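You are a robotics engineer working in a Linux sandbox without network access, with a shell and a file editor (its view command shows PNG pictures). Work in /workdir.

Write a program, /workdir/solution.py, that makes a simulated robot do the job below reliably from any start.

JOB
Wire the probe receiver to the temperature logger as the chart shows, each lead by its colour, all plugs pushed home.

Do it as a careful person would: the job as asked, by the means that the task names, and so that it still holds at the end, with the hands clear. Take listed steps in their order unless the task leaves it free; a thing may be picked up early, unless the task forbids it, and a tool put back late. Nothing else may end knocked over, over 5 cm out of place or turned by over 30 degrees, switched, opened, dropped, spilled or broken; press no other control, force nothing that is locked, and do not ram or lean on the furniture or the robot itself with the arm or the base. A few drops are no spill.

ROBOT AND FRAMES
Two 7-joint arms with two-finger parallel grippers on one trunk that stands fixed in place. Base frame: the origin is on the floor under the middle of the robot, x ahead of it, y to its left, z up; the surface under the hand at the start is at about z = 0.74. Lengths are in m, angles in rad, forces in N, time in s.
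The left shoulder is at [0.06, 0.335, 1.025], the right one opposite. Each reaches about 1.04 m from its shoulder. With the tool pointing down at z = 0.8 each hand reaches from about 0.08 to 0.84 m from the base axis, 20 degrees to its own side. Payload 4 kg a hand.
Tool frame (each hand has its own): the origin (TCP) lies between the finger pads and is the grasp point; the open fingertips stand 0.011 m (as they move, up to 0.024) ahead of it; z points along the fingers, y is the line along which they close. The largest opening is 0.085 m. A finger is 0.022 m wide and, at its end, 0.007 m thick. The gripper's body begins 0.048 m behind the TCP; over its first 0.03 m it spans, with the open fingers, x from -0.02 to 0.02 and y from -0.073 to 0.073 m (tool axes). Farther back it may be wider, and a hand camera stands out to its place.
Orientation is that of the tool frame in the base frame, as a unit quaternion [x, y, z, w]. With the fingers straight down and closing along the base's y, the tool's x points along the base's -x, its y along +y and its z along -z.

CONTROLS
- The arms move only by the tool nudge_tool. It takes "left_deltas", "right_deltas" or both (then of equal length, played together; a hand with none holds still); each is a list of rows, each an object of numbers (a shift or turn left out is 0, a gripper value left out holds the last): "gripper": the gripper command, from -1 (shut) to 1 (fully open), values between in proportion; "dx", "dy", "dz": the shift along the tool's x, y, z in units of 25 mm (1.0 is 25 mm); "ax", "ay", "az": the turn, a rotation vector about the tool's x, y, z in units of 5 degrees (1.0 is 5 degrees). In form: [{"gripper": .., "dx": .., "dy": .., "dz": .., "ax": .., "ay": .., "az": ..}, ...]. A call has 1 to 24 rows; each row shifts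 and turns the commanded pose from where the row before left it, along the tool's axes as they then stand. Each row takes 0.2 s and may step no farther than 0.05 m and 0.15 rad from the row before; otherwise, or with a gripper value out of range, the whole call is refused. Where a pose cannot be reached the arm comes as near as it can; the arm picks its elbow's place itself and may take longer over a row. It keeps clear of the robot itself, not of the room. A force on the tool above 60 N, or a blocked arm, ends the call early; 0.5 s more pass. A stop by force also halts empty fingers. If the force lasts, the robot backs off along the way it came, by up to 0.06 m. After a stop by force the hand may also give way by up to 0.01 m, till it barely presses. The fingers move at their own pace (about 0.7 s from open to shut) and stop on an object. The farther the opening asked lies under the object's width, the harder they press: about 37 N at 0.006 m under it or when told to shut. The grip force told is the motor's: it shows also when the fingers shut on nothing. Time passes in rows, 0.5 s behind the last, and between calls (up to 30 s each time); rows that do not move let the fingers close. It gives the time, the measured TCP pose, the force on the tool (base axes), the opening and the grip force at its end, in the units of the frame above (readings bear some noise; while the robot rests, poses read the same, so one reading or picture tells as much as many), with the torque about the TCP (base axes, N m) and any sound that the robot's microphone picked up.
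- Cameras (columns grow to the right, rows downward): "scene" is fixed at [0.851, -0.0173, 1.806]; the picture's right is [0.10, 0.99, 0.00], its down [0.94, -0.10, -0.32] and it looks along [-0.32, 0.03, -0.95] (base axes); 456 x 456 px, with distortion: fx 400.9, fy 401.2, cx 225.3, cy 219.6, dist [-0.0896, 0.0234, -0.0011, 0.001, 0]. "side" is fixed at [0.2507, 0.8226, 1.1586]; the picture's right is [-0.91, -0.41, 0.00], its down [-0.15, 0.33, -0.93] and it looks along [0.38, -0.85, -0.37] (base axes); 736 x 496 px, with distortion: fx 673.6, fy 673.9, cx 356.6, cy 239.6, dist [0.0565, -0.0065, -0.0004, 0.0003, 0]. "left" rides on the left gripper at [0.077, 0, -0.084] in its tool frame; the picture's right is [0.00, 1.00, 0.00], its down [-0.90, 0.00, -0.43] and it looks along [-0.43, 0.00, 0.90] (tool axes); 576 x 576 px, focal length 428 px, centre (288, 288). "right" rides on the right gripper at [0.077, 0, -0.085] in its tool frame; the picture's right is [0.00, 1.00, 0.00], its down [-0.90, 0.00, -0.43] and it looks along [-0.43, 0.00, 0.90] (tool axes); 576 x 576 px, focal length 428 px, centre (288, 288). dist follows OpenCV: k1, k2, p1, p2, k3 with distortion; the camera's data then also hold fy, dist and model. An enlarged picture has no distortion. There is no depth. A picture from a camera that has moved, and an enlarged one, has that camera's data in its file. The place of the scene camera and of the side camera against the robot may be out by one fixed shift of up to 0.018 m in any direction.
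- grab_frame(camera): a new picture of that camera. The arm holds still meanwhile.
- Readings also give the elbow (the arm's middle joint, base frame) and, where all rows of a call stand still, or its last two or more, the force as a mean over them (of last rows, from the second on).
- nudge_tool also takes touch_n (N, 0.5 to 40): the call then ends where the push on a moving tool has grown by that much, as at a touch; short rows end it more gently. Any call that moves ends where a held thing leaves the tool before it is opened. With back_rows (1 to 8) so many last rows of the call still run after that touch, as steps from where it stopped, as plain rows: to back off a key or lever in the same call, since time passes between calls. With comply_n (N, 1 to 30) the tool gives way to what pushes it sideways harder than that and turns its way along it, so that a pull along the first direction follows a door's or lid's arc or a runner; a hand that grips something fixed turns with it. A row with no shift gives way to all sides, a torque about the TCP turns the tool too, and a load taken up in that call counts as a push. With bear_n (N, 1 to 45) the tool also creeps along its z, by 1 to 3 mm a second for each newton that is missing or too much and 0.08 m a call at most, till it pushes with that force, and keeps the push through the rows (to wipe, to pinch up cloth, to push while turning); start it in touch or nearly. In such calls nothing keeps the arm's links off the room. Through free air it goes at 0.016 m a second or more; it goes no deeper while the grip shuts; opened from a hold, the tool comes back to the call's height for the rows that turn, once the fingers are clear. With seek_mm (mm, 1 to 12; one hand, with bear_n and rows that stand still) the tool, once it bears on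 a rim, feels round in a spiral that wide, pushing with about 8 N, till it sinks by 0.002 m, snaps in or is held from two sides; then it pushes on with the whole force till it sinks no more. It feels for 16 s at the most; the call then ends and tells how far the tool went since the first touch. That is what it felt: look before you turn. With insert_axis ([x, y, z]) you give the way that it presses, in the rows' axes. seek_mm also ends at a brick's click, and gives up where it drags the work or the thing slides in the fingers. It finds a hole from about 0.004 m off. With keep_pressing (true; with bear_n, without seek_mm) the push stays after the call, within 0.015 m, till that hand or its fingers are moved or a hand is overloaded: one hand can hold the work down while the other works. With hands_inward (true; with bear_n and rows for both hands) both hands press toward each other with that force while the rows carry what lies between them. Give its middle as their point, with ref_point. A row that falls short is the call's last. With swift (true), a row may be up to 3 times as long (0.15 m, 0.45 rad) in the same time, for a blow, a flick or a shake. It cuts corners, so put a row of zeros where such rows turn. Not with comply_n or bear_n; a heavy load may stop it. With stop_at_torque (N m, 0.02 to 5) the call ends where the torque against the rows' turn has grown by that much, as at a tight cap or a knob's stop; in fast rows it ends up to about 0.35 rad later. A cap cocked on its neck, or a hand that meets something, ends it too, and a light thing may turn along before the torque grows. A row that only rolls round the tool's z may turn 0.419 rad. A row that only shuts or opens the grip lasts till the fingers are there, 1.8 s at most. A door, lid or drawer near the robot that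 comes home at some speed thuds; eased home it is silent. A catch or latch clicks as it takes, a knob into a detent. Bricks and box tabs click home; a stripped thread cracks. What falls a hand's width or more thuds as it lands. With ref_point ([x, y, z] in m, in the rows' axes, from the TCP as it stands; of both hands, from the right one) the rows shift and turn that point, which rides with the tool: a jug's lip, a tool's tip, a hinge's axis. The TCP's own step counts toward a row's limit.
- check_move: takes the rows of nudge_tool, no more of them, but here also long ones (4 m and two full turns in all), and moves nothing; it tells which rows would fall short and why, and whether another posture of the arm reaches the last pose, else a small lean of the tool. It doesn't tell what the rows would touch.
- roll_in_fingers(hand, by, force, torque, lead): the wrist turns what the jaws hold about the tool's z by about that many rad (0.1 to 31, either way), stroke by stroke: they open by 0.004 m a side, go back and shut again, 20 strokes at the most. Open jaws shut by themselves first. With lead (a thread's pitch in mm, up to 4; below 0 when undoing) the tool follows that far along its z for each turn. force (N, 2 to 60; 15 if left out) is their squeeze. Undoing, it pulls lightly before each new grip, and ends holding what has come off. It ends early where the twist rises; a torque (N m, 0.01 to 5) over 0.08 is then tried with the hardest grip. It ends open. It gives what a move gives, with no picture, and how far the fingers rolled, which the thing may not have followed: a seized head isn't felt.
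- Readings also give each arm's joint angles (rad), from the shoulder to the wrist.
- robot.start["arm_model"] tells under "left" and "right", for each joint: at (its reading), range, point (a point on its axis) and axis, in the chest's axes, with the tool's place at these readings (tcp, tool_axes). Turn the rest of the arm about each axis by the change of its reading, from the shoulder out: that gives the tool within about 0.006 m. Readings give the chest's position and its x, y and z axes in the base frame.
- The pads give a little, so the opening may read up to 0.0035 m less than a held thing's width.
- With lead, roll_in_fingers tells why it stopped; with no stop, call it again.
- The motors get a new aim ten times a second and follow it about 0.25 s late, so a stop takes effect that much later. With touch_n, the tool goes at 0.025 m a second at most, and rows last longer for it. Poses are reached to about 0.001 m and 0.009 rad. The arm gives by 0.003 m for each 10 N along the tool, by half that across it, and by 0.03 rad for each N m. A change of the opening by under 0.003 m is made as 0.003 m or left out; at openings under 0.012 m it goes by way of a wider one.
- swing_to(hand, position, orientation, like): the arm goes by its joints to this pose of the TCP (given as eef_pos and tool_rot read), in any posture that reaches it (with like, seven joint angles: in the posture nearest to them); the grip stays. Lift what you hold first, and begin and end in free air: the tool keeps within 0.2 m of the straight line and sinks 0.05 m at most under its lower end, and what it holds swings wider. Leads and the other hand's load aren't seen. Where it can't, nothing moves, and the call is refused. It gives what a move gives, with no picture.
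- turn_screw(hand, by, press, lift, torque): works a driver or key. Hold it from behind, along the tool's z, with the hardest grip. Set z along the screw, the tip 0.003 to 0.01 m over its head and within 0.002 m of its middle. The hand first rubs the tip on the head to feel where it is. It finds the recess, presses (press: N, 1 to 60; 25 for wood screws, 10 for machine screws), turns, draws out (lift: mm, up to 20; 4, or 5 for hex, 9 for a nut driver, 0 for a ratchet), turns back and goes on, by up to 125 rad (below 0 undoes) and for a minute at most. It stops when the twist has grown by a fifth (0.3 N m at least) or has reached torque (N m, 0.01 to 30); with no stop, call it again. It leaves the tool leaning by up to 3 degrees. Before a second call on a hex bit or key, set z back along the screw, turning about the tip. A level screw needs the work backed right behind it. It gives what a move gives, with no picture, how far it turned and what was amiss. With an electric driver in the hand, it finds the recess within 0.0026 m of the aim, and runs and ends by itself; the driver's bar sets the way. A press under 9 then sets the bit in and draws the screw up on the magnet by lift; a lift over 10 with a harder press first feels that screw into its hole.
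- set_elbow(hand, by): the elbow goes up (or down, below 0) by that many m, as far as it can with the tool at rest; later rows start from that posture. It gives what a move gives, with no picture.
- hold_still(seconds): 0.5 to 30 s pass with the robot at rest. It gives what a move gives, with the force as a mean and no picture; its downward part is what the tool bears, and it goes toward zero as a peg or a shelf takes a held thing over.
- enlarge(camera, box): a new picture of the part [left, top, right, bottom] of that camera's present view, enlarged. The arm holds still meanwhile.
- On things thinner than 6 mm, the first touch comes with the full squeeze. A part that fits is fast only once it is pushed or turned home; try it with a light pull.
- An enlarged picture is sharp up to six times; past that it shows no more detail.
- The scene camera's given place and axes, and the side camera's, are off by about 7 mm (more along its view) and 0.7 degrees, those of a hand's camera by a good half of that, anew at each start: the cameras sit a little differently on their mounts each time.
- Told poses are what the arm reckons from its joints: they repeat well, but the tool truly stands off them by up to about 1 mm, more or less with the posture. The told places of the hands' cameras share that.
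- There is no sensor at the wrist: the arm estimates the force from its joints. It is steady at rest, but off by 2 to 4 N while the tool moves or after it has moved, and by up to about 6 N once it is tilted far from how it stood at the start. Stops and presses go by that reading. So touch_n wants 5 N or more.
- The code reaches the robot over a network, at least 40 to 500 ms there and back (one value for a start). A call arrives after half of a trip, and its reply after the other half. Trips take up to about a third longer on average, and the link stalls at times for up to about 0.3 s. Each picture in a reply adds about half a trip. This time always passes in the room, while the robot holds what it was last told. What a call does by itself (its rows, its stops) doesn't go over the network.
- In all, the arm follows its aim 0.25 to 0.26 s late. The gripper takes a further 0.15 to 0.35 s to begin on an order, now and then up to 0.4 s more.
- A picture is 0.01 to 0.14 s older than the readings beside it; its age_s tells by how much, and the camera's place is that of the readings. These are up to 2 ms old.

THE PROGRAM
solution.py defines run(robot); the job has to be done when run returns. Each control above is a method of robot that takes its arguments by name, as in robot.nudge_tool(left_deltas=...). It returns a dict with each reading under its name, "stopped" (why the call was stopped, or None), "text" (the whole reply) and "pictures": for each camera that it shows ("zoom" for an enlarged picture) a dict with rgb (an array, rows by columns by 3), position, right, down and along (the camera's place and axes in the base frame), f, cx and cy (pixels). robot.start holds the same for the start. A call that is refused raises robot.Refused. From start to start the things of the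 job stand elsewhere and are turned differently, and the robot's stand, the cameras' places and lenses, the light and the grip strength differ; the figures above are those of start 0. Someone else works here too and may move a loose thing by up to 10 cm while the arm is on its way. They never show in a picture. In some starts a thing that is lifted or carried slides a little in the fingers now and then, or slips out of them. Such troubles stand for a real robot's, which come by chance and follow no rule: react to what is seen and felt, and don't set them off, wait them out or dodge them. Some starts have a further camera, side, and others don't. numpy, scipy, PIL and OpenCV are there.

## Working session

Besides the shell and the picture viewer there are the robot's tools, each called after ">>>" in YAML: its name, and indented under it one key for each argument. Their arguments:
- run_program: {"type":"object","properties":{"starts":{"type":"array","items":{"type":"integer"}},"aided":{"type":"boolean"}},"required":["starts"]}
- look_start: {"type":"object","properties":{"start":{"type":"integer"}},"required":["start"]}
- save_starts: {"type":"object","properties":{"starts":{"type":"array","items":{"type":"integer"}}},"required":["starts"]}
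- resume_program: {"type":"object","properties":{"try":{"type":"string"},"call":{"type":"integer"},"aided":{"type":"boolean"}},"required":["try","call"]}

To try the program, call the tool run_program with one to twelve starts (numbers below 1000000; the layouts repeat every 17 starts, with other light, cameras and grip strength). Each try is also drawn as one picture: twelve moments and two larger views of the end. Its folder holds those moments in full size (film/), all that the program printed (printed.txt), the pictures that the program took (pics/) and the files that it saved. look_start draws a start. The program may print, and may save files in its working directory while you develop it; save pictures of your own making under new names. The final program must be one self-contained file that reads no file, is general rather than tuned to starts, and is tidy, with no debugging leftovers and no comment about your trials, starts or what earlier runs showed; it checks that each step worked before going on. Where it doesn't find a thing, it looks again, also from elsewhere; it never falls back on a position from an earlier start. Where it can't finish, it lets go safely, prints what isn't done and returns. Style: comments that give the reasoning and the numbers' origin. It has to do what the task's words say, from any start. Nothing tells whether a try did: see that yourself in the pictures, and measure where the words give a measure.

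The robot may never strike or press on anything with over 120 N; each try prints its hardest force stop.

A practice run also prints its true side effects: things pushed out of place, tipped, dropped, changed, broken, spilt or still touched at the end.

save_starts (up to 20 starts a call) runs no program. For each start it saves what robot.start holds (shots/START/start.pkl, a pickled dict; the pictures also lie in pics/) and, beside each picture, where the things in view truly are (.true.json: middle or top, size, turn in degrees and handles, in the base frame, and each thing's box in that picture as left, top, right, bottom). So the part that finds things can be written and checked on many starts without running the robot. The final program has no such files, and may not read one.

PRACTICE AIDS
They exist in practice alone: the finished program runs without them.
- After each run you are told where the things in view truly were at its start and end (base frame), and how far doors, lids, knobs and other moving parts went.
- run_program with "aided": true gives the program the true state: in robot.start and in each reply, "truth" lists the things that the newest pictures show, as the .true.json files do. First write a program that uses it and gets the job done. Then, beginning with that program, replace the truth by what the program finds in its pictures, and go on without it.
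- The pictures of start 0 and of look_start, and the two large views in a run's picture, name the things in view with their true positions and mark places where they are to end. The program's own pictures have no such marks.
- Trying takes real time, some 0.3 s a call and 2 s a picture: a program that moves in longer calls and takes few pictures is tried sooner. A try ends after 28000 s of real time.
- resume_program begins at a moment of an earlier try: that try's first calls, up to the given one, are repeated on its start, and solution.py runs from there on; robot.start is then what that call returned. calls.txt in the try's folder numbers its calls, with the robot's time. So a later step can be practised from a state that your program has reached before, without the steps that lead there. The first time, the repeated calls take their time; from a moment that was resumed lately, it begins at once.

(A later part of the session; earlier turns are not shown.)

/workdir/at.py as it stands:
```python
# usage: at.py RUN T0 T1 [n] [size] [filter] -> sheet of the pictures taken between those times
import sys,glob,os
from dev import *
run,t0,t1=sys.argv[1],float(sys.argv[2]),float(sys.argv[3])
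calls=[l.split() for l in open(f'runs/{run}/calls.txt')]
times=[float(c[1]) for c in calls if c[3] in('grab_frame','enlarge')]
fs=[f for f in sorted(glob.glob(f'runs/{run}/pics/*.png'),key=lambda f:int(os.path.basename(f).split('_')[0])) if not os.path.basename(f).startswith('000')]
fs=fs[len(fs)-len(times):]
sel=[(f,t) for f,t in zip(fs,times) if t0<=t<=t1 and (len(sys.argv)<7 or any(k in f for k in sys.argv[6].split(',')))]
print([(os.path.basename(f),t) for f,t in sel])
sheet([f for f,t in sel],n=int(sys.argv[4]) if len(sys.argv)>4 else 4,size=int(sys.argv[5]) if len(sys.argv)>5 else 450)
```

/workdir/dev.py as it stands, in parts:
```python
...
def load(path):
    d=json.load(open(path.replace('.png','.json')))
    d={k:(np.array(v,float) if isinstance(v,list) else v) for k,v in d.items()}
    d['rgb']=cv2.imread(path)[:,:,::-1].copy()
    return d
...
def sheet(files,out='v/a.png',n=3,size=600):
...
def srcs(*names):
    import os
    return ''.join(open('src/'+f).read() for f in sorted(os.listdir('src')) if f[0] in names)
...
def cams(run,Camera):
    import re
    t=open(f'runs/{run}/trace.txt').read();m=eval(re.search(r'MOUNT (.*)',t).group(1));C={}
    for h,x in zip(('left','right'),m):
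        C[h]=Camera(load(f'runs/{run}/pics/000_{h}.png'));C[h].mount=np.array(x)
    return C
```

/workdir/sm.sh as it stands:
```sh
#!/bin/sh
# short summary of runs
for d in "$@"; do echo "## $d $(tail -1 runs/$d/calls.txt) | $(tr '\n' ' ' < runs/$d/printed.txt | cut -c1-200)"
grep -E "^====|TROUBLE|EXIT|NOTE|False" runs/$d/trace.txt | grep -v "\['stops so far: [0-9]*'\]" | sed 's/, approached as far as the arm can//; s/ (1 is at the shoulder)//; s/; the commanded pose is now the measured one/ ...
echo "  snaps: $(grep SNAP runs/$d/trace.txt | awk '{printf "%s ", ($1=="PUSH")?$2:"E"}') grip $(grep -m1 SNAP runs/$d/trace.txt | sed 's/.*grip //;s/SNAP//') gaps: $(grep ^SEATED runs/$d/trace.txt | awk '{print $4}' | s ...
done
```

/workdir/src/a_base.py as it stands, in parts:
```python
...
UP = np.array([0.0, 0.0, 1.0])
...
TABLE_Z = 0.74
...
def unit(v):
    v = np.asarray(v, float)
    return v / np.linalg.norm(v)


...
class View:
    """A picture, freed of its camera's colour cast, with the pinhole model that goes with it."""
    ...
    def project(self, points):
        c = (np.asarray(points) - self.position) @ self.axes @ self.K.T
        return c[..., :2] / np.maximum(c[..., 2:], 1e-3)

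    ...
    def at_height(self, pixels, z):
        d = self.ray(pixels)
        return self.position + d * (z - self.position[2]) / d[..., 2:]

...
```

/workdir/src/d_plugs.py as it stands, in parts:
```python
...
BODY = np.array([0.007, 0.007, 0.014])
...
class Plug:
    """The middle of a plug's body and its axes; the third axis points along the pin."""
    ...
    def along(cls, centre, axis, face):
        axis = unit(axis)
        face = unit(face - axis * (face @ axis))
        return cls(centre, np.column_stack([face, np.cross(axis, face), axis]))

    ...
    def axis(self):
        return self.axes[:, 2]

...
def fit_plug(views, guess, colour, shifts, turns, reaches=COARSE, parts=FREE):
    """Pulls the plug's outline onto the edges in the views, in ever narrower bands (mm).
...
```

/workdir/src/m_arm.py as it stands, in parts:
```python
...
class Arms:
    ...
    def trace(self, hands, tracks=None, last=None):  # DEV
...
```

```bash
cd /workdir && N=26 W=170 ./sm.sh 023_start0 023_start7 023_start105 023_start9
```

```text
## 023_start0 448 748.5 s nudge_tool | EXIT too many troubles 
green@47 yellow@138 white@233 
   NOTE 293.9 ['left hand out of reach: row 9 (row 9: joint 1 at its end; short by 0.008 m and 0.122 rad)']
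TROUBLE 293.9 set_in a pose is out of reach
   NOTE 295.0 ['left hand out of reach: row 1 (row 1: joint 1 at its end; short by 0.006 m and 0.087 rad)']
TROUBLE 295.0 set_in a pose is out of reach
   NOTE 296.1 ['left hand out of reach: row 1 (row 1: joint 1 at its end; short by 0.006 m and 0.087 rad)']
TROUBLE 296.1 hand_back a pose is out of reach
   NOTE 297.2 ['left hand out of reach: row 1 (row 1: joint 1 at its end; short by 0.006 m and 0.087 rad)']
TROUBLE 297.2 hand_back a pose is out of reach
   NOTE 298.3 ['left hand out of reach: row 1 (row 1: joint 1 at its end; short by 0.003 m and 0.052 rad)']
TROUBLE 298.3 hand_back a pose is out of reach
   NOTE 306.0 ['stopped in row 22 (right hand): the arm was blocked (hand on the other arm)']
TROUBLE 306.0 lay_down a move was stopped
TROUBLE 352.7 pick the plug is no longer there
blue@469 purple@570 orange@672 
   NOTE 736.4 ['left hand out of reach: row 9 (row 9: joint 1 at its end; short by 0.007 m and 0.122 rad)']
TROUBLE 736.4 set_in a pose is out of reach
   NOTE 737.5 ['left hand out of reach: row 1 (row 1: joint 1 at its end; short by 0.006 m and 0.087 rad)']
TROUBLE 737.5 set_in a pose is out of reach
   NOTE 738.6 ['left hand out of reach: row 1 (row 1: joint 1 at its end; short by 0.006 m and 0.087 rad)']
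TROUBLE 738.6 hand_back a pose is out of reach
   NOTE 739.7 ['left hand out of reach: row 1 (row 1: joint 1 at its end; short by 0.003 m and 0.052 rad)']
TROUBLE 739.7 hand_back a pose is out of reach
   NOTE 740.9 ['left hand out of reach: row 1 (row 1: joint 1 at its end; short by 0.003 m and 0.052 rad)']
TROUBLE 740.9 hand_back a pose is out of reach
   NOTE 748.5 ['stopped in row 22 (right hand): the arm was blocked (hand on the other arm)']
  snaps: 18 28 28 18 13 33 13 28 18 28  grip 36.8   gaps: -0.7 0.3  minscore 0.91 enters 10
## 023_start7 590 1075.5 s nudge_tool | All leads are wired as the chart shows. 
green@50 yellow@146 white@278 
   NOTE 338.8 ['left hand out of reach: row 9 (row 9: joint 1 at its end; short by 0.006 m and 0.087 rad)']
TROUBLE 338.8 set_in a pose is out of reach
   NOTE 340.4 ['left hand out of reach: row 1 (row 1: joint 1 at its end; short by 0.006 m and 0.087 rad)']
TROUBLE 340.4 set_in a pose is out of reach
   NOTE 342.0 ['left hand out of reach: row 1 (row 1: joint 1 at its end; short by 0.006 m and 0.087 rad)']
TROUBLE 342.0 hand_back a pose is out of reach
   NOTE 343.6 ['left hand out of reach: row 1 (row 1: joint 1 at its end; short by 0.006 m and 0.087 rad)']
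TROUBLE 343.6 hand_back a pose is out of reach
   NOTE 345.2 ['left hand out of reach: row 1 (row 1: joint 1 at its end; short by 0.003 m and 0.052 rad)']
TROUBLE 345.2 hand_back a pose is out of reach
   NOTE 352.4 ['stopped in row 19 (left hand): the force on the tool passed its limit at 60 N (the readings are from after the stop) (hand on the other arm)']
TROUBLE 352.4 lay_down a move was stopped
   NOTE 366.8 ['heard: thud']
HELD left in tool [-0.5 -1.7 21.4] tip [10.7 -1.6 47.1] angle 23.5 clear 7.0 score 0.85 width 0.014 False
blue@517 purple@735 orange@832 red@943 
  snaps: 23 18 13 23 18 18 18 28 18 18 23 28 28 28  grip 40.7   gaps: -0.4 0.8  minscore 0.92 enters 14
## 023_start105 769 1409.8 s nudge_tool | EXIT too many troubles 
green@50 
HELD right in tool [-3.2 -0.1 22.9] tip [ 8.5 -0.  48.3] angle 24.7 clear 7.0 score 0.97 width 0.014 False
HELD left in tool [-2.3  1.5 22.5] tip [10.   1.7 47.7] angle 25.9 clear 6.9 score 0.91 width 0.014 False
HELD right in tool [-3.2  0.1 23.8] tip [ 9.2  0.1 48.9] angle 26.3 clear 7.6 score 0.95 width 0.014 False
HELD left in tool [-1.5  1.6 22.8] tip [11.5  1.4 47.6] angle 27.6 clear 7.1 score 0.92 width 0.014 False
HELD right in tool [-2.9  0.  24.2] tip [ 9.6  0.3 49.2] angle 26.7 clear 7.9 score 0.95 width 0.014 False
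   NOTE 297.4 ['left hand out of reach: row 16 (row 16: joint 6 at its end; short by 0.013 m and 0.122 rad)']
TROUBLE 297.4 pick a pose is out of reach
   NOTE 300.1 ['left hand out of reach: row 1 (row 1: joint 6 at its end; short by 0.015 m and 0.017 rad)']
HELD right in tool [-2.2  0.2 22.9] tip [ 7.3  0.1 49.3] angle 19.8 clear 8.5 score 0.97 width 0.014 False
HELD right in tool [-2.9  0.2 23. ] tip [ 6.4  0.  49.4] angle 19.3 clear 8.4 score 0.97 width 0.014 False
   NOTE 398.2 ['right hand out of reach: row 10 (row 10: joint 6 at its end; short by 0.002 m and 0.07 rad)']
TROUBLE 398.2 lay_down a pose is out of reach
yellow@423 white@520 
HELD right in tool [ 3.3 -0.6 17.9] tip [31.3 -0.4 16.2] angle 93.4 clear 6.7 score 0.92 width 0.014 False
TROUBLE 590.7 set_in a plug has slid in the fingers
SEATED left gap 0.5 score 0.92 [ 1.5 -0.4 14.5] False
blue@699 
   NOTE 729.7 ['right hand out of reach: row 6 (row 6: joint 1 at its end; short by 0.018 m and 0.0 rad)']
TROUBLE 729.7 take_hanging a pose is out of reach
   NOTE 731.2 ['right hand out of reach: row 1 (row 1: joint 1 at its end; short by 0.016 m and 0.0 rad)']
TROUBLE 731.2 take_hanging a pose is out of reach
HELD right in tool [-1.8  0.1 22.1] tip [ 9.1 -0.  47.9] angle 22.9 clear 7.3 score 0.96 width 0.014 False
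HELD right in tool [-2.3 -0.2 23.7] tip [ 7.1 -0.1 50.1] angle 19.6 clear 9.2 score 0.97 width 0.014 False
TROUBLE 838.5 pick the plug is no longer there
HELD right in tool [-1.5 -0.1 21.2] tip [ 7.3  0.  47.8] angle 18.4 clear 7.4 score 0.97 width 0.014 False
  snaps: 23 23 E 18 18 13 23 23  grip 38.7   gaps: -0.4 0.5  minscore 0.82 enters 9
## 023_start9 61 131.2 s nudge_tool | Not done: no lead is wired, as the sockets or the chart could not be made out. 
   NOTE 33.5 ['right hand out of reach: row 1 (row 1: joint 4 at its end; short by 0.005 m and 0.122 rad)']
TROUBLE 33.5 survey a pose is out of reach
   NOTE 55.9 ['right hand out of reach: row 2 (row 2: joint 4 at its end; short by 0.005 m and 0.122 rad)']
TROUBLE 55.9 survey a pose is out of reach
   NOTE 64.0 ['left hand out of reach: row 8 (row 8: joint 4 at its end; short by 0.026 m and 0.017 rad)']
   NOTE 79.8 ['right hand out of reach: row 2 (row 2: joint 4 at its end; short by 0.005 m and 0.122 rad)']
TROUBLE 79.8 survey a pose is out of reach
   NOTE 104.4 ['right hand out of reach: row 1 (row 1: joint 4 at its end; short by 0.003 m and 0.052 rad)']
TROUBLE 104.4 survey a pose is out of reach
   NOTE 112.1 ['left hand out of reach: row 6 (row 6: joint 4 at its end; short by 0.022 m and 0.017 rad)']
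   NOTE 128.0 ['right hand out of reach: row 1 (row 1: joint 4 at its end; short by 0.005 m and 0.122 rad)']
TROUBLE 128.0 survey a pose is out of reach
  snaps:  grip  gaps:  minscore  enters 0
```

```bash
cd /workdir && for r in 0 7 105; do echo "#$r"; grep -E "^(HELD|STEP|CLOSE)" runs/023_start$r/trace.txt | awk '/^STEP/{s=$3} /^CLOSE/{c=$2} /^HELD/&&s=="pick"{for(i=1;i<=NF;i++){if($i=="angle")a=$(i+1);if($i=="clear")k=$(i+1)};printf "%s:%s/%s ",c,a,k}END{print ""}'; done; sed -n '/^===== white/,/TROUBLE/p' runs/023_start0/trace.txt | grep -E "^   t .* left|^STEP|^HELD|^HANG|hang miss|twist|yaw" | sed 's/ F \[.*\] w/ w/' | cut -c1-150
```

```text
#0
green:39.7/5.1 yellow:38.5/4.9 white:40.8/5.1 white:38.8/6.2 blue:40.0/5.0 purple:41.6/5.6 orange:40.1/6.6 
#7
green:40.0/5.7 yellow:39.7/6.0 white:40.1/5.1 white:23.5/7.0 white:44.7/5.3 blue:31.7/6.0 purple:41.7/10.3 orange:40.1/5.8 red:39.9/5.6 
#105
green:24.7/7.0 green:25.9/6.9 green:26.3/7.6 green:27.6/7.1 green:26.7/7.9 green:19.8/8.5 green:19.3/8.4 yellow:40.3/5.5 white:40.1/5.0 blue:39.5/5.4 blue:22.9/7.3 blue:19.6/9.2 blue:18.4/7.4 blue:42.3/6.0 purple:40.3/6.0 
STEP 233.5 pick ()
   t 238.2 left [0.6678 0.3102 1.0815] [ 0.5  0.2 -1. ] w 0.0853 q [ 0.63  0.6   1.11  1.26 -0.68  1.23  0.42]
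   t 241.7 left [0.6672 0.3096 1.0828]  w 0.0853 q [ 0.04  0.44  0.01  1.24  0.01  1.08 -0.04]
   t 247.2 left [0.6744 0.3957 0.8395] [0.4 0.7 0.1] w 0.0403 q [ 0.48  0.83  0.64  2.06  0.12 -0.43 -0.67]
   t 248.7 left [0.7103 0.4066 0.7857] [-0.3  0.2 -0.8] w 0.0245 q [ 0.4   0.98  0.6   1.93  0.13 -0.45 -0.73]
   t 250.3 left [0.7107 0.4061 0.767 ] [ 0.1 -0.3  0.5] w 0.0245 q [ 0.4   1.03  0.59  1.92  0.11 -0.49 -0.73]
   t 251.7 left [0.7107 0.4061 0.7671]  w 0.014 q [ 0.4   1.03  0.59  1.92  0.11 -0.49 -0.73]
   t 253.2 left [0.7105 0.4062 0.817 ] [-0.1 -0.2  0.5] w 0.014 q [ 0.41  0.9   0.6   1.93  0.15 -0.39 -0.7 ]
HELD left in tool [-4.   0.6 25.2] tip [14.3  0.9 46.4] angle 40.8 clear 5.1 score 0.86 width 0.014 True
STEP 253.2 take_hanging ('right',)
   twistless yaw -123.66874928023728 plane -15.862358741312097
   t 257.7 left [0.5678 0.3568 1.1804] [-1.1  0.1 -1.5] w 0.014 q [ 1.98  0.19  2.07  1.84  0.13  0.58 -0.39]
   t 263.5 left [0.4103 0.2222 1.1822] [ 0.3 -0.4  0.3] w 0.014 q [ 2.27 -0.1   2.3   1.44 -0.36  1.64  1.57]
   t 266.7 left [ 0.4099 -0.0262  1.1827] [-0.2  0.4  0.8] w 0.014 q [ 2.96 -0.38  2.04  1.25  0.04  1.38  0.74]
   t 268.4 left [ 0.4099 -0.0269  1.0924] [-0.2 -0.3  0.5] w 0.014 q [ 2.92 -0.41  2.04  1.52  0.06  1.1   0.76]
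   t 281.5 left [ 0.4106 -0.0269  1.0661] [ 0.5 -0.3 -0.1] w 0.014 q [ 2.93 -0.42  2.06  1.59  0.08  1.03  0.78]
   t 284.2 left [ 0.4097 -0.0262  1.0902] [-0.4  0.4  0.3] w 0.014 q [ 2.91 -0.41  2.03  1.54  0.06  1.09  0.77]
HANG white [0.4176 0.0233 0.7947] [-0.1624  0.0013 -0.9867] tilt 9.3 roll 68 score 0.91 None
   hang miss [ 0.0033  0.003  -0.0009] exit [0.0092 0.9149 0.4037]
   yaw 160 askew 11.563135239251089 toward 8.805520883968287
HELD right in tool [-3.8  0.7 24. ] tip [13.7  0.5 45.9] angle 38.7 clear 4.7 score 0.94 width 0.0144 True
STEP 291.1 set_in ()
   t 293.9 left [0.4362 0.0138 1.0511] [-49.3 -81.1  81.1] w 0.014 q [ 3.06 -0.79  1.58  1.42  0.87  1.59 -0.67]
```

```bash
cd /workdir && sed -n '/^===== green/,/^STEP.*lay_down/p' runs/023_start105/trace.txt | grep -E "^   t .* right|^STEP|^HELD|^CLOSE|^LYING" | cut -c1-190; python at.py 023_start105 56 75 3 420
```

```text
STEP 50.3 pick ()
   t 54.2 right [ 0.6677 -0.3098  1.0831] [0.4 0.2 0.6] F [0.6, 0.6, 0.4] w 0.0852 q [ 0.04  0.44 -0.    1.24  0.02  1.08 -0.04]
LYING 0.30 right cross room 0.112 green [ 0.664  -0.3447  0.7471] [-0.9554 -0.2953 -0.0049] tilt 89.7 roll 6 score 0.97 None
   t 59.6 right [ 0.6643 -0.3452  0.8589] [ 0.3 -0.5 -0.1] F [0.2, 0.7, -0.8] w 0.04 q [-0.05  0.86 -0.06  1.14  0.05  1.14  0.3 ]
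CLOSE green [ 0.6639 -0.3448  0.7463] [-0.9557 -0.2942 -0.013 ] tilt 89.3 roll 43 score 0.95 None
   t 61.5 right [ 0.6628 -0.3454  0.789 ] [-1.1 -0.6  0. ] F [-0.4, -0.3, -1.2] w 0.0241 q [-0.05  0.95 -0.05  1.21  0.05  0.99  0.3 ]
   t 63.3 right [ 0.6645 -0.3448  0.769 ] [0.6 0.  0. ] F [0.5, 0.3, -0.8] w 0.0241 q [-0.05  0.98 -0.05  1.21  0.05  0.96  0.29]
   t 64.8 right [ 0.6642 -0.3451  0.7687]  F [-0.1, 0.0, -1.0] w 0.014 q [-0.05  0.98 -0.05  1.21  0.05  0.96  0.29]
   t 66.4 right [ 0.6639 -0.3448  0.8195] [-0.   0.   0.5] F [0.0, 1.6, -2.0] w 0.014 q [-0.05  0.91 -0.05  1.18  0.05  1.05  0.29]
STEP 66.4 lay_down ('right',)
[('035_zoom.png', 59.8), ('043_scene.png', 70.4)]
```

View /workdir/v/a.png

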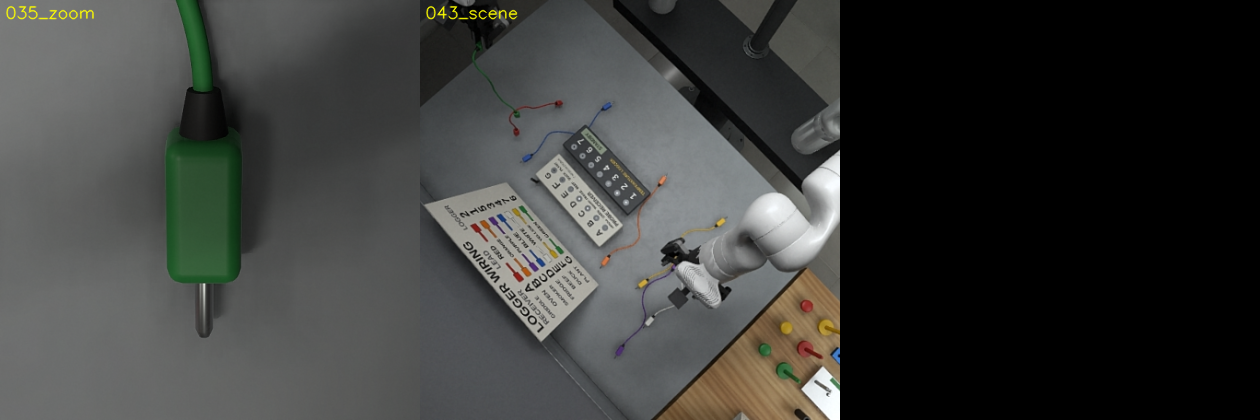

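```bash
cd /workdir && sed -n '/^===== green/,/^===== yellow/p' runs/023_start105/trace.txt | grep -E "^STEP|^HELD|^CLOSE" | cut -c1-130 | head -12; python at.py 023_start105 80 150 4 380 zoom,scene
```

```text
STEP 50.3 pick ()
CLOSE green [ 0.6639 -0.3448  0.7463] [-0.9557 -0.2942 -0.013 ] tilt 89.3 roll 43 score 0.95 None
STEP 66.4 lay_down ('right',)
STEP 89.5 pick ()
CLOSE green [0.4488 0.1283 0.7469] [ 0.1959  0.9782 -0.0686] tilt 86.1 roll 74 score 0.76 None
HELD right in tool [-3.2 -0.1 22.9] tip [ 8.5 -0.  48.3] angle 24.7 clear 7.0 score 0.97 width 0.014 False
STEP 106.5 lay_down ('right',)
STEP 126.2 pick ()
CLOSE green [ 0.4304 -0.1321  0.7469] [ 0.3138 -0.9476 -0.0597] tilt 86.6 roll 84 score 0.79 None
HELD left in tool [-2.3  1.5 22.5] tip [10.   1.7 47.7] angle 25.9 clear 6.9 score 0.91 width 0.014 False
STEP 145.6 lay_down ('left',)
STEP 165.9 pick ()
[('054_scene.png', 89.6), ('060_zoom.png', 100.2), ('066_zoom.png', 106.6), ('068_scene.png', 111.0), ('076_scene.png', 126.3), ('083_zoom.png', 139.3), ('088_zoom.png', 145.8)]
```

View /workdir/v/a.png

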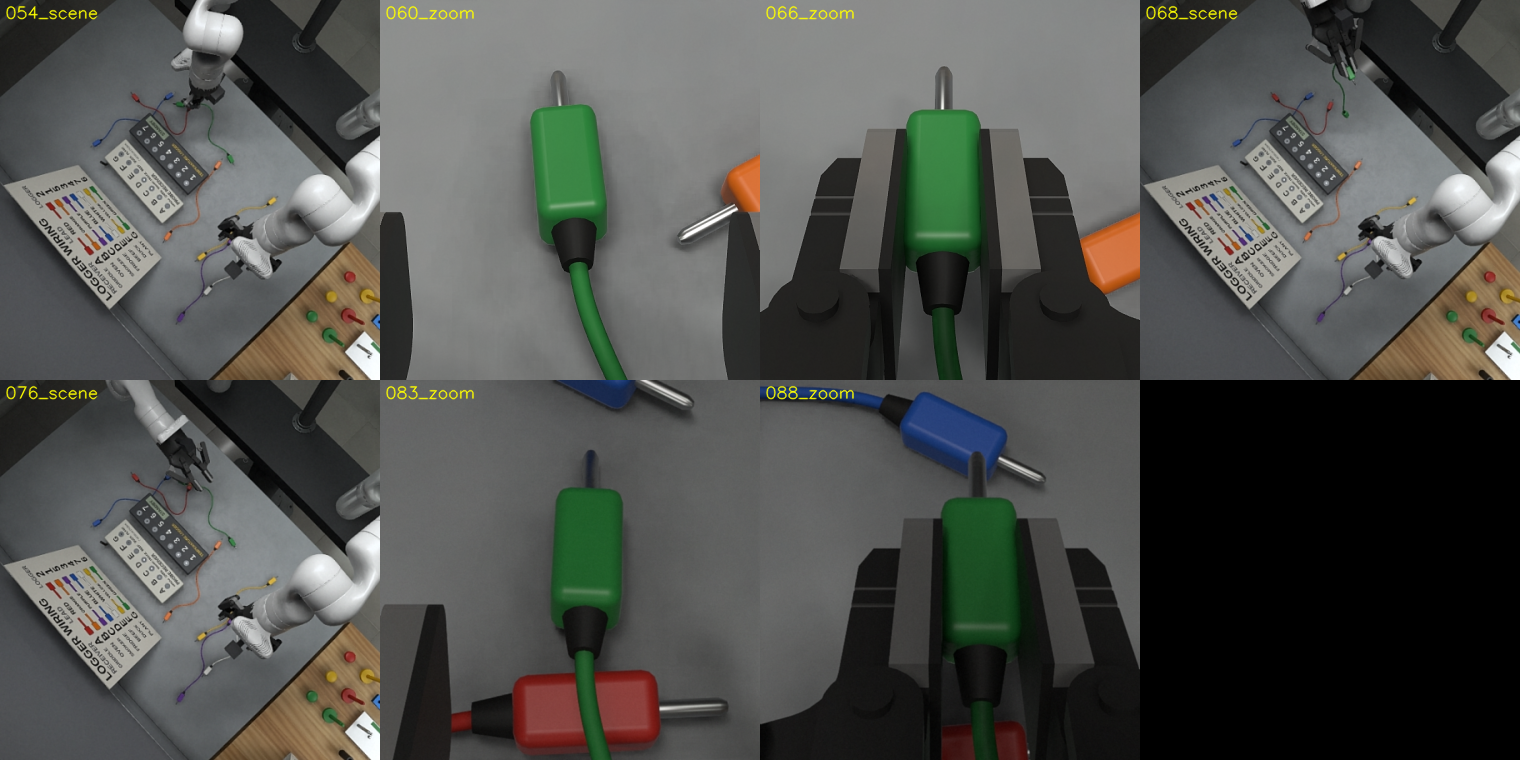

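```bash
cd /workdir && grep -E "^   t|TROUBLE" runs/023_start9/trace.txt | sed 's/ F \[.*\] w [0-9.]*//' | head -16 | cut -c1-130; for r in 0 7 105; do echo "#$r"; grep -E "^(HANG|STEP|   yaw|   twistless)" runs/023_start$r/trace.txt | awk '/^STEP/{h=substr($4,3,1)} /twistless/{w=$3} /^HANG/{for(i=1;i<=NF;i++)if($i=="tilt")t=$(i+1);c=substr($2,1,3)} /^   yaw/{printf "%s %s want%d tilt%d g%d to%d | ",c,h,w,t,$2,$6}END{print ""}'; done; python - <<'E'
from dev import *
import os
out=[]
for run in ('023_start7',):
    fs=sorted(glob.glob(f'runs/{run}/pics/*_right.png'),key=lambda f:int(os.path.basename(f).split('_')[0]))
    out.append(fs[-1])
    out+=sorted(glob.glob(f'runs/{run}/pics/*_scene.png'),key=lambda f:int(os.path.basename(f).split('_')[0]))[2:4]
sheet(out,n=3,size=520)
E
```

```text
   t 8.0 left [0.6677 0.3099 1.0823]  q [ 0.05  0.44  0.02  1.24  0.    1.08 -0.03]
   t 16.1 right [ 0.6671 -0.3102  1.0823]  q [ 0.06  0.44  0.03  1.25  0.    1.07 -0.03]
   t 18.1 left [0.6603 0.0593 1.0022] [ 0.2  0.  -0.8] q [ 0.47  0.78  0.03  0.85  0.06  1.36 -0.46]
   t 21.9 left [0.6679 0.0992 0.9682] [0.7 0.9 0.3] q [ 0.44  0.92  0.27  0.66 -0.22  1.57 -1.84]
   t 24.2 left [0.6665 0.1533 0.8641] [-0.7  0.1  0.1] q [-0.1   0.96 -0.11  1.19 -0.7   1.14 -1.18]
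   t 28.4 left [0.6674 0.3088 1.0821] [ 0.1 -1.2 -0.4] q [ 0.01  0.45 -0.06  1.23  0.06  1.09 -0.07]
   t 32.4 right [0.6895 0.0535 0.9939] [-0.3 -1.1  0.5] q [ 0.56  1.17  0.02  0.04  0.01  1.75 -0.21]
   t 33.5 right [0.6895 0.054  0.9929] [ 31.4 -43.6  25. ] q [ 0.56  1.18  0.02  0.04  0.01  1.75 -0.21]
TROUBLE 33.5 survey a pose is out of reach
   t 34.7 left [0.6676 0.3099 1.0825]  q [ 0.04  0.44  0.    1.25  0.02  1.07 -0.04]
   t 38.6 right [ 0.6673 -0.3105  1.0823]  q [ 0.06  0.44  0.04  1.24 -0.01  1.08 -0.02]
   t 40.5 left [0.6335 0.0988 1.0568] [-1.6 -0.5 -0.7] q [ 0.42  0.65 -0.    0.91  0.07  1.42 -0.42]
   t 44.2 left [0.6678 0.0988 0.9688] [0.2 0.4 0.9] q [ 0.44  0.92  0.26  0.65 -0.2   1.58 -1.85]
   t 46.5 left [0.6686 0.1539 0.864 ] [1.  0.6 0. ] q [-0.1   0.96 -0.12  1.18 -0.69  1.14 -1.19]
   t 50.8 left [0.6674 0.3092 1.0823] [ 0.1 -0.8 -0.2] q [-0.    0.45 -0.07  1.24  0.06  1.08 -0.08]
   t 53.9 right [0.6893 0.0543 0.9928] [-0.9 -0.4 -0.6] q [ 0.56  1.17 -0.01  0.06  0.06  1.74 -0.21]
#0
gre l want127 tilt9 g54 to-8 | yel r want-35 tilt8 g202 to8 | whi r want-123 tilt9 g160 to8 | whi r want-123 tilt12 g196 to-7 | blu l want131 tilt8 g60 to-7 | pur r want-8 tilt8 g160 to-1 | ora r want-119 tilt8 g160 to7 | 
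#7
gre l want111 tilt9 g54 to-7 | yel l want206 tilt20 g72 to6 | whi r want-140 tilt8 g160 to7 | whi l want113 tilt16 g54 to1 | blu l want114 tilt25 g66 to9 | pur r want-11 tilt8 g160 to-7 | ora r want-138 tilt8 g160 to7 | red l want203 tilt8 g54 to-4 | 
#105
yel r want-27 tilt12 g208 to10 | whi r want-115 tilt8 g160 to7 | whi r want-115 tilt7 g160 to7 | blu r want-123 tilt25 g202 to-7 | pur r want6 tilt11 g166 to-2 | 
```

View /workdir/v/a.png

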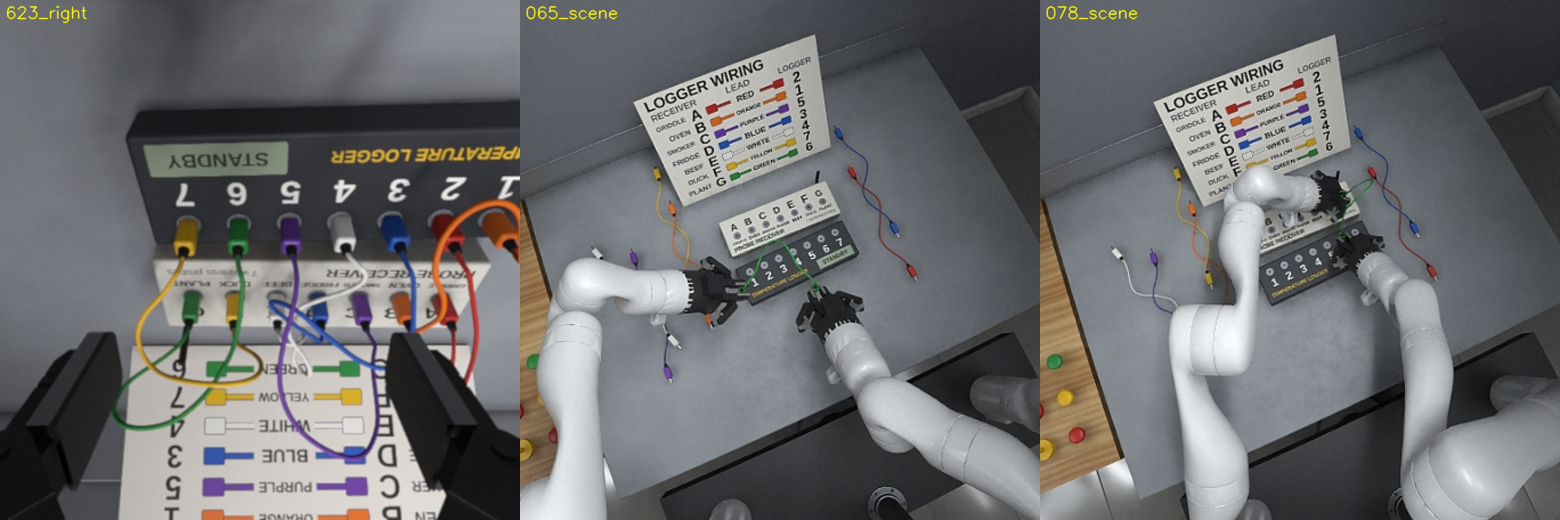

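```bash
cd /workdir && cat > t14.py <<'E'
from dev import *
import re,os,sys
exec(srcs(*'abdel'))
def pics(run):
    fs=[f for f in sorted(glob.glob(f'runs/{run}/pics/*.png'),key=lambda f:int(os.path.basename(f).split('_')[0])) if not os.path.basename(f).startswith('000') and 'scene' not in f and 'side' not in f]
    return fs
def vec(s): return np.array(s.split(),float)
def fit2(view, guess, colour):
    level=unit(guess.axis*[1,1,0]); fits=[]
    for tilt in np.radians([0,10,20]):
        z=TABLE_Z+BODY[0]*np.cos(tilt)+BODY[2]*np.sin(tilt)
        start=Plug.along(view.at_height(view.project(guess.centre),z),level*np.cos(tilt)-UP*np.sin(tilt),UP)
        shifts = np.diag(1 / np.array([0.005, 0.005, 0.001]))
        turns = np.array([UP / 0.2, start.axis / 0.08, np.cross(UP, level) / 0.05])
        fits.append(fit_plug([view],start,colour,shifts,turns))
    return fits
for run in sys.argv[1:]:
    C=cams(run,Camera);fs=pics(run);k=0;pend=None
    for l in open(f'runs/{run}/trace.txt'):
        if l.startswith('   pic'): k=int(l.split()[1])
        if l.startswith('CLOSE'):
            m=re.findall(r'\[([^\]]*)\]',l);pend=(k,l.split()[1],vec(m[0]),vec(m[1]))
        if l.startswith('STEP'): pend=None
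        if l.startswith('HELD') and pend:
            hand=l.split()[1];ang=float(re.search(r'angle (\S+)',l).group(1))
            v=View(load(fs[pend[0]-1]),C[hand])
            fits=fit2(v,Plug.along(pend[2],pend[3],UP),pend[1])
            b=max(fits,key=lambda p:p.score)
            print(pend[1][:3],'true %4.0f best %4.0f |'%(41-ang,np.degrees(np.arcsin(-b.axis[2]))),' '.join('%3.0f:%.2f'%(np.degrees(np.arcsin(-p.axis[2])),p.score) for p in fits))
            pend=None
E
python t14.py 023_start105 023_start7 | paste - - ; sed -n '/^===== white/,/slid in/p' runs/023_start105/trace.txt | grep -E "^HELD|^RING|^STEP" | cut -c1-130
```

```text
gre true   16 best   17 |   0:0.74  17:0.95  17:0.95	gre true   15 best   15 |  -0:0.76  15:0.92  16:0.92
gre true   15 best   15 |   1:0.77  15:0.95  16:0.95	gre true   13 best   11 |   1:0.85  11:0.93  14:0.92
gre true   14 best   15 |   0:0.80  15:0.95  15:0.95	gre true   21 best   22 |   0:0.60  22:0.94  22:0.94
gre true   22 best   22 |   0:0.61  22:0.94  22:0.94	yel true    1 best    1 |   1:0.95   2:0.92  19:0.82
whi true    1 best    1 |   1:0.97   2:0.96  19:0.85	blu true    2 best    1 |   1:0.95   3:0.94  18:0.82
blu true   18 best   18 |   1:0.68  18:0.93  19:0.93	blu true   21 best   22 |   0:0.59  22:0.93  22:0.93
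blu true   23 best   22 |   1:0.59  22:0.92  22:0.91	blu true   -1 best   -0 |  -2:0.74  -0:0.74  20:0.64
pur true    1 best    1 |   1:0.90   2:0.89  19:0.78	gre true    1 best    1 |   1:0.90   2:0.88  19:0.78
yel true    1 best    1 |   1:0.91   3:0.89  19:0.78	whi true    1 best    1 |   1:0.98   2:0.96  19:0.85
whi true   18 best   15 |   6:0.85  15:0.96  16:0.96	whi true   -4 best   -2 |  -2:0.94  -0:0.93  19:0.80
blu true    9 best    8 |   8:0.91  10:0.91  11:0.89	pur true   -1 best    1 |   1:0.93   2:0.92  19:0.81
ora true    1 best    0 |   0:0.93   2:0.92  19:0.82	red true    1 best    1 |   1:0.93   2:0.91  18:0.78
STEP 520.7 pick ()
HELD left in tool [-4.5  0.8 25.3] tip [13.5  0.5 46.7] angle 40.1 clear 5.0 score 0.85 width 0.014 True
STEP 541.7 take_hanging ('right',)
HELD right in tool [ 0.4 -0.3 21.9] tip [21.5 -0.4 40.2] angle 49.2 clear 4.5 score 0.94 width 0.014 True
STEP 580.1 set_in ()
RING left [('receiver', array([-0.4,  0.3,  0. ]))]
RING right [('logger', array([-0.6,  0.1,  0. ]))]
HELD left in tool [-2.7  0.  26.3] tip [15.7  0.  47.4] angle 40.9 clear 6.8 score 0.91 width 0.014 True
HELD right in tool [ 3.3 -0.6 17.9] tip [31.3 -0.4 16.2] angle 93.4 clear 6.7 score 0.92 width 0.014 False
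```

```bash
cd /workdir && python at.py 023_start105 576 592 4 380
```

```text
[('332_zoom.png', 580.3), ('335_scene.png', 587.3), ('337_zoom.png', 590.9), ('338_zoom.png', 591.1), ('339_zoom.png', 591.3), ('340_zoom.png', 591.6), ('341_left.png', 592.0)]
```

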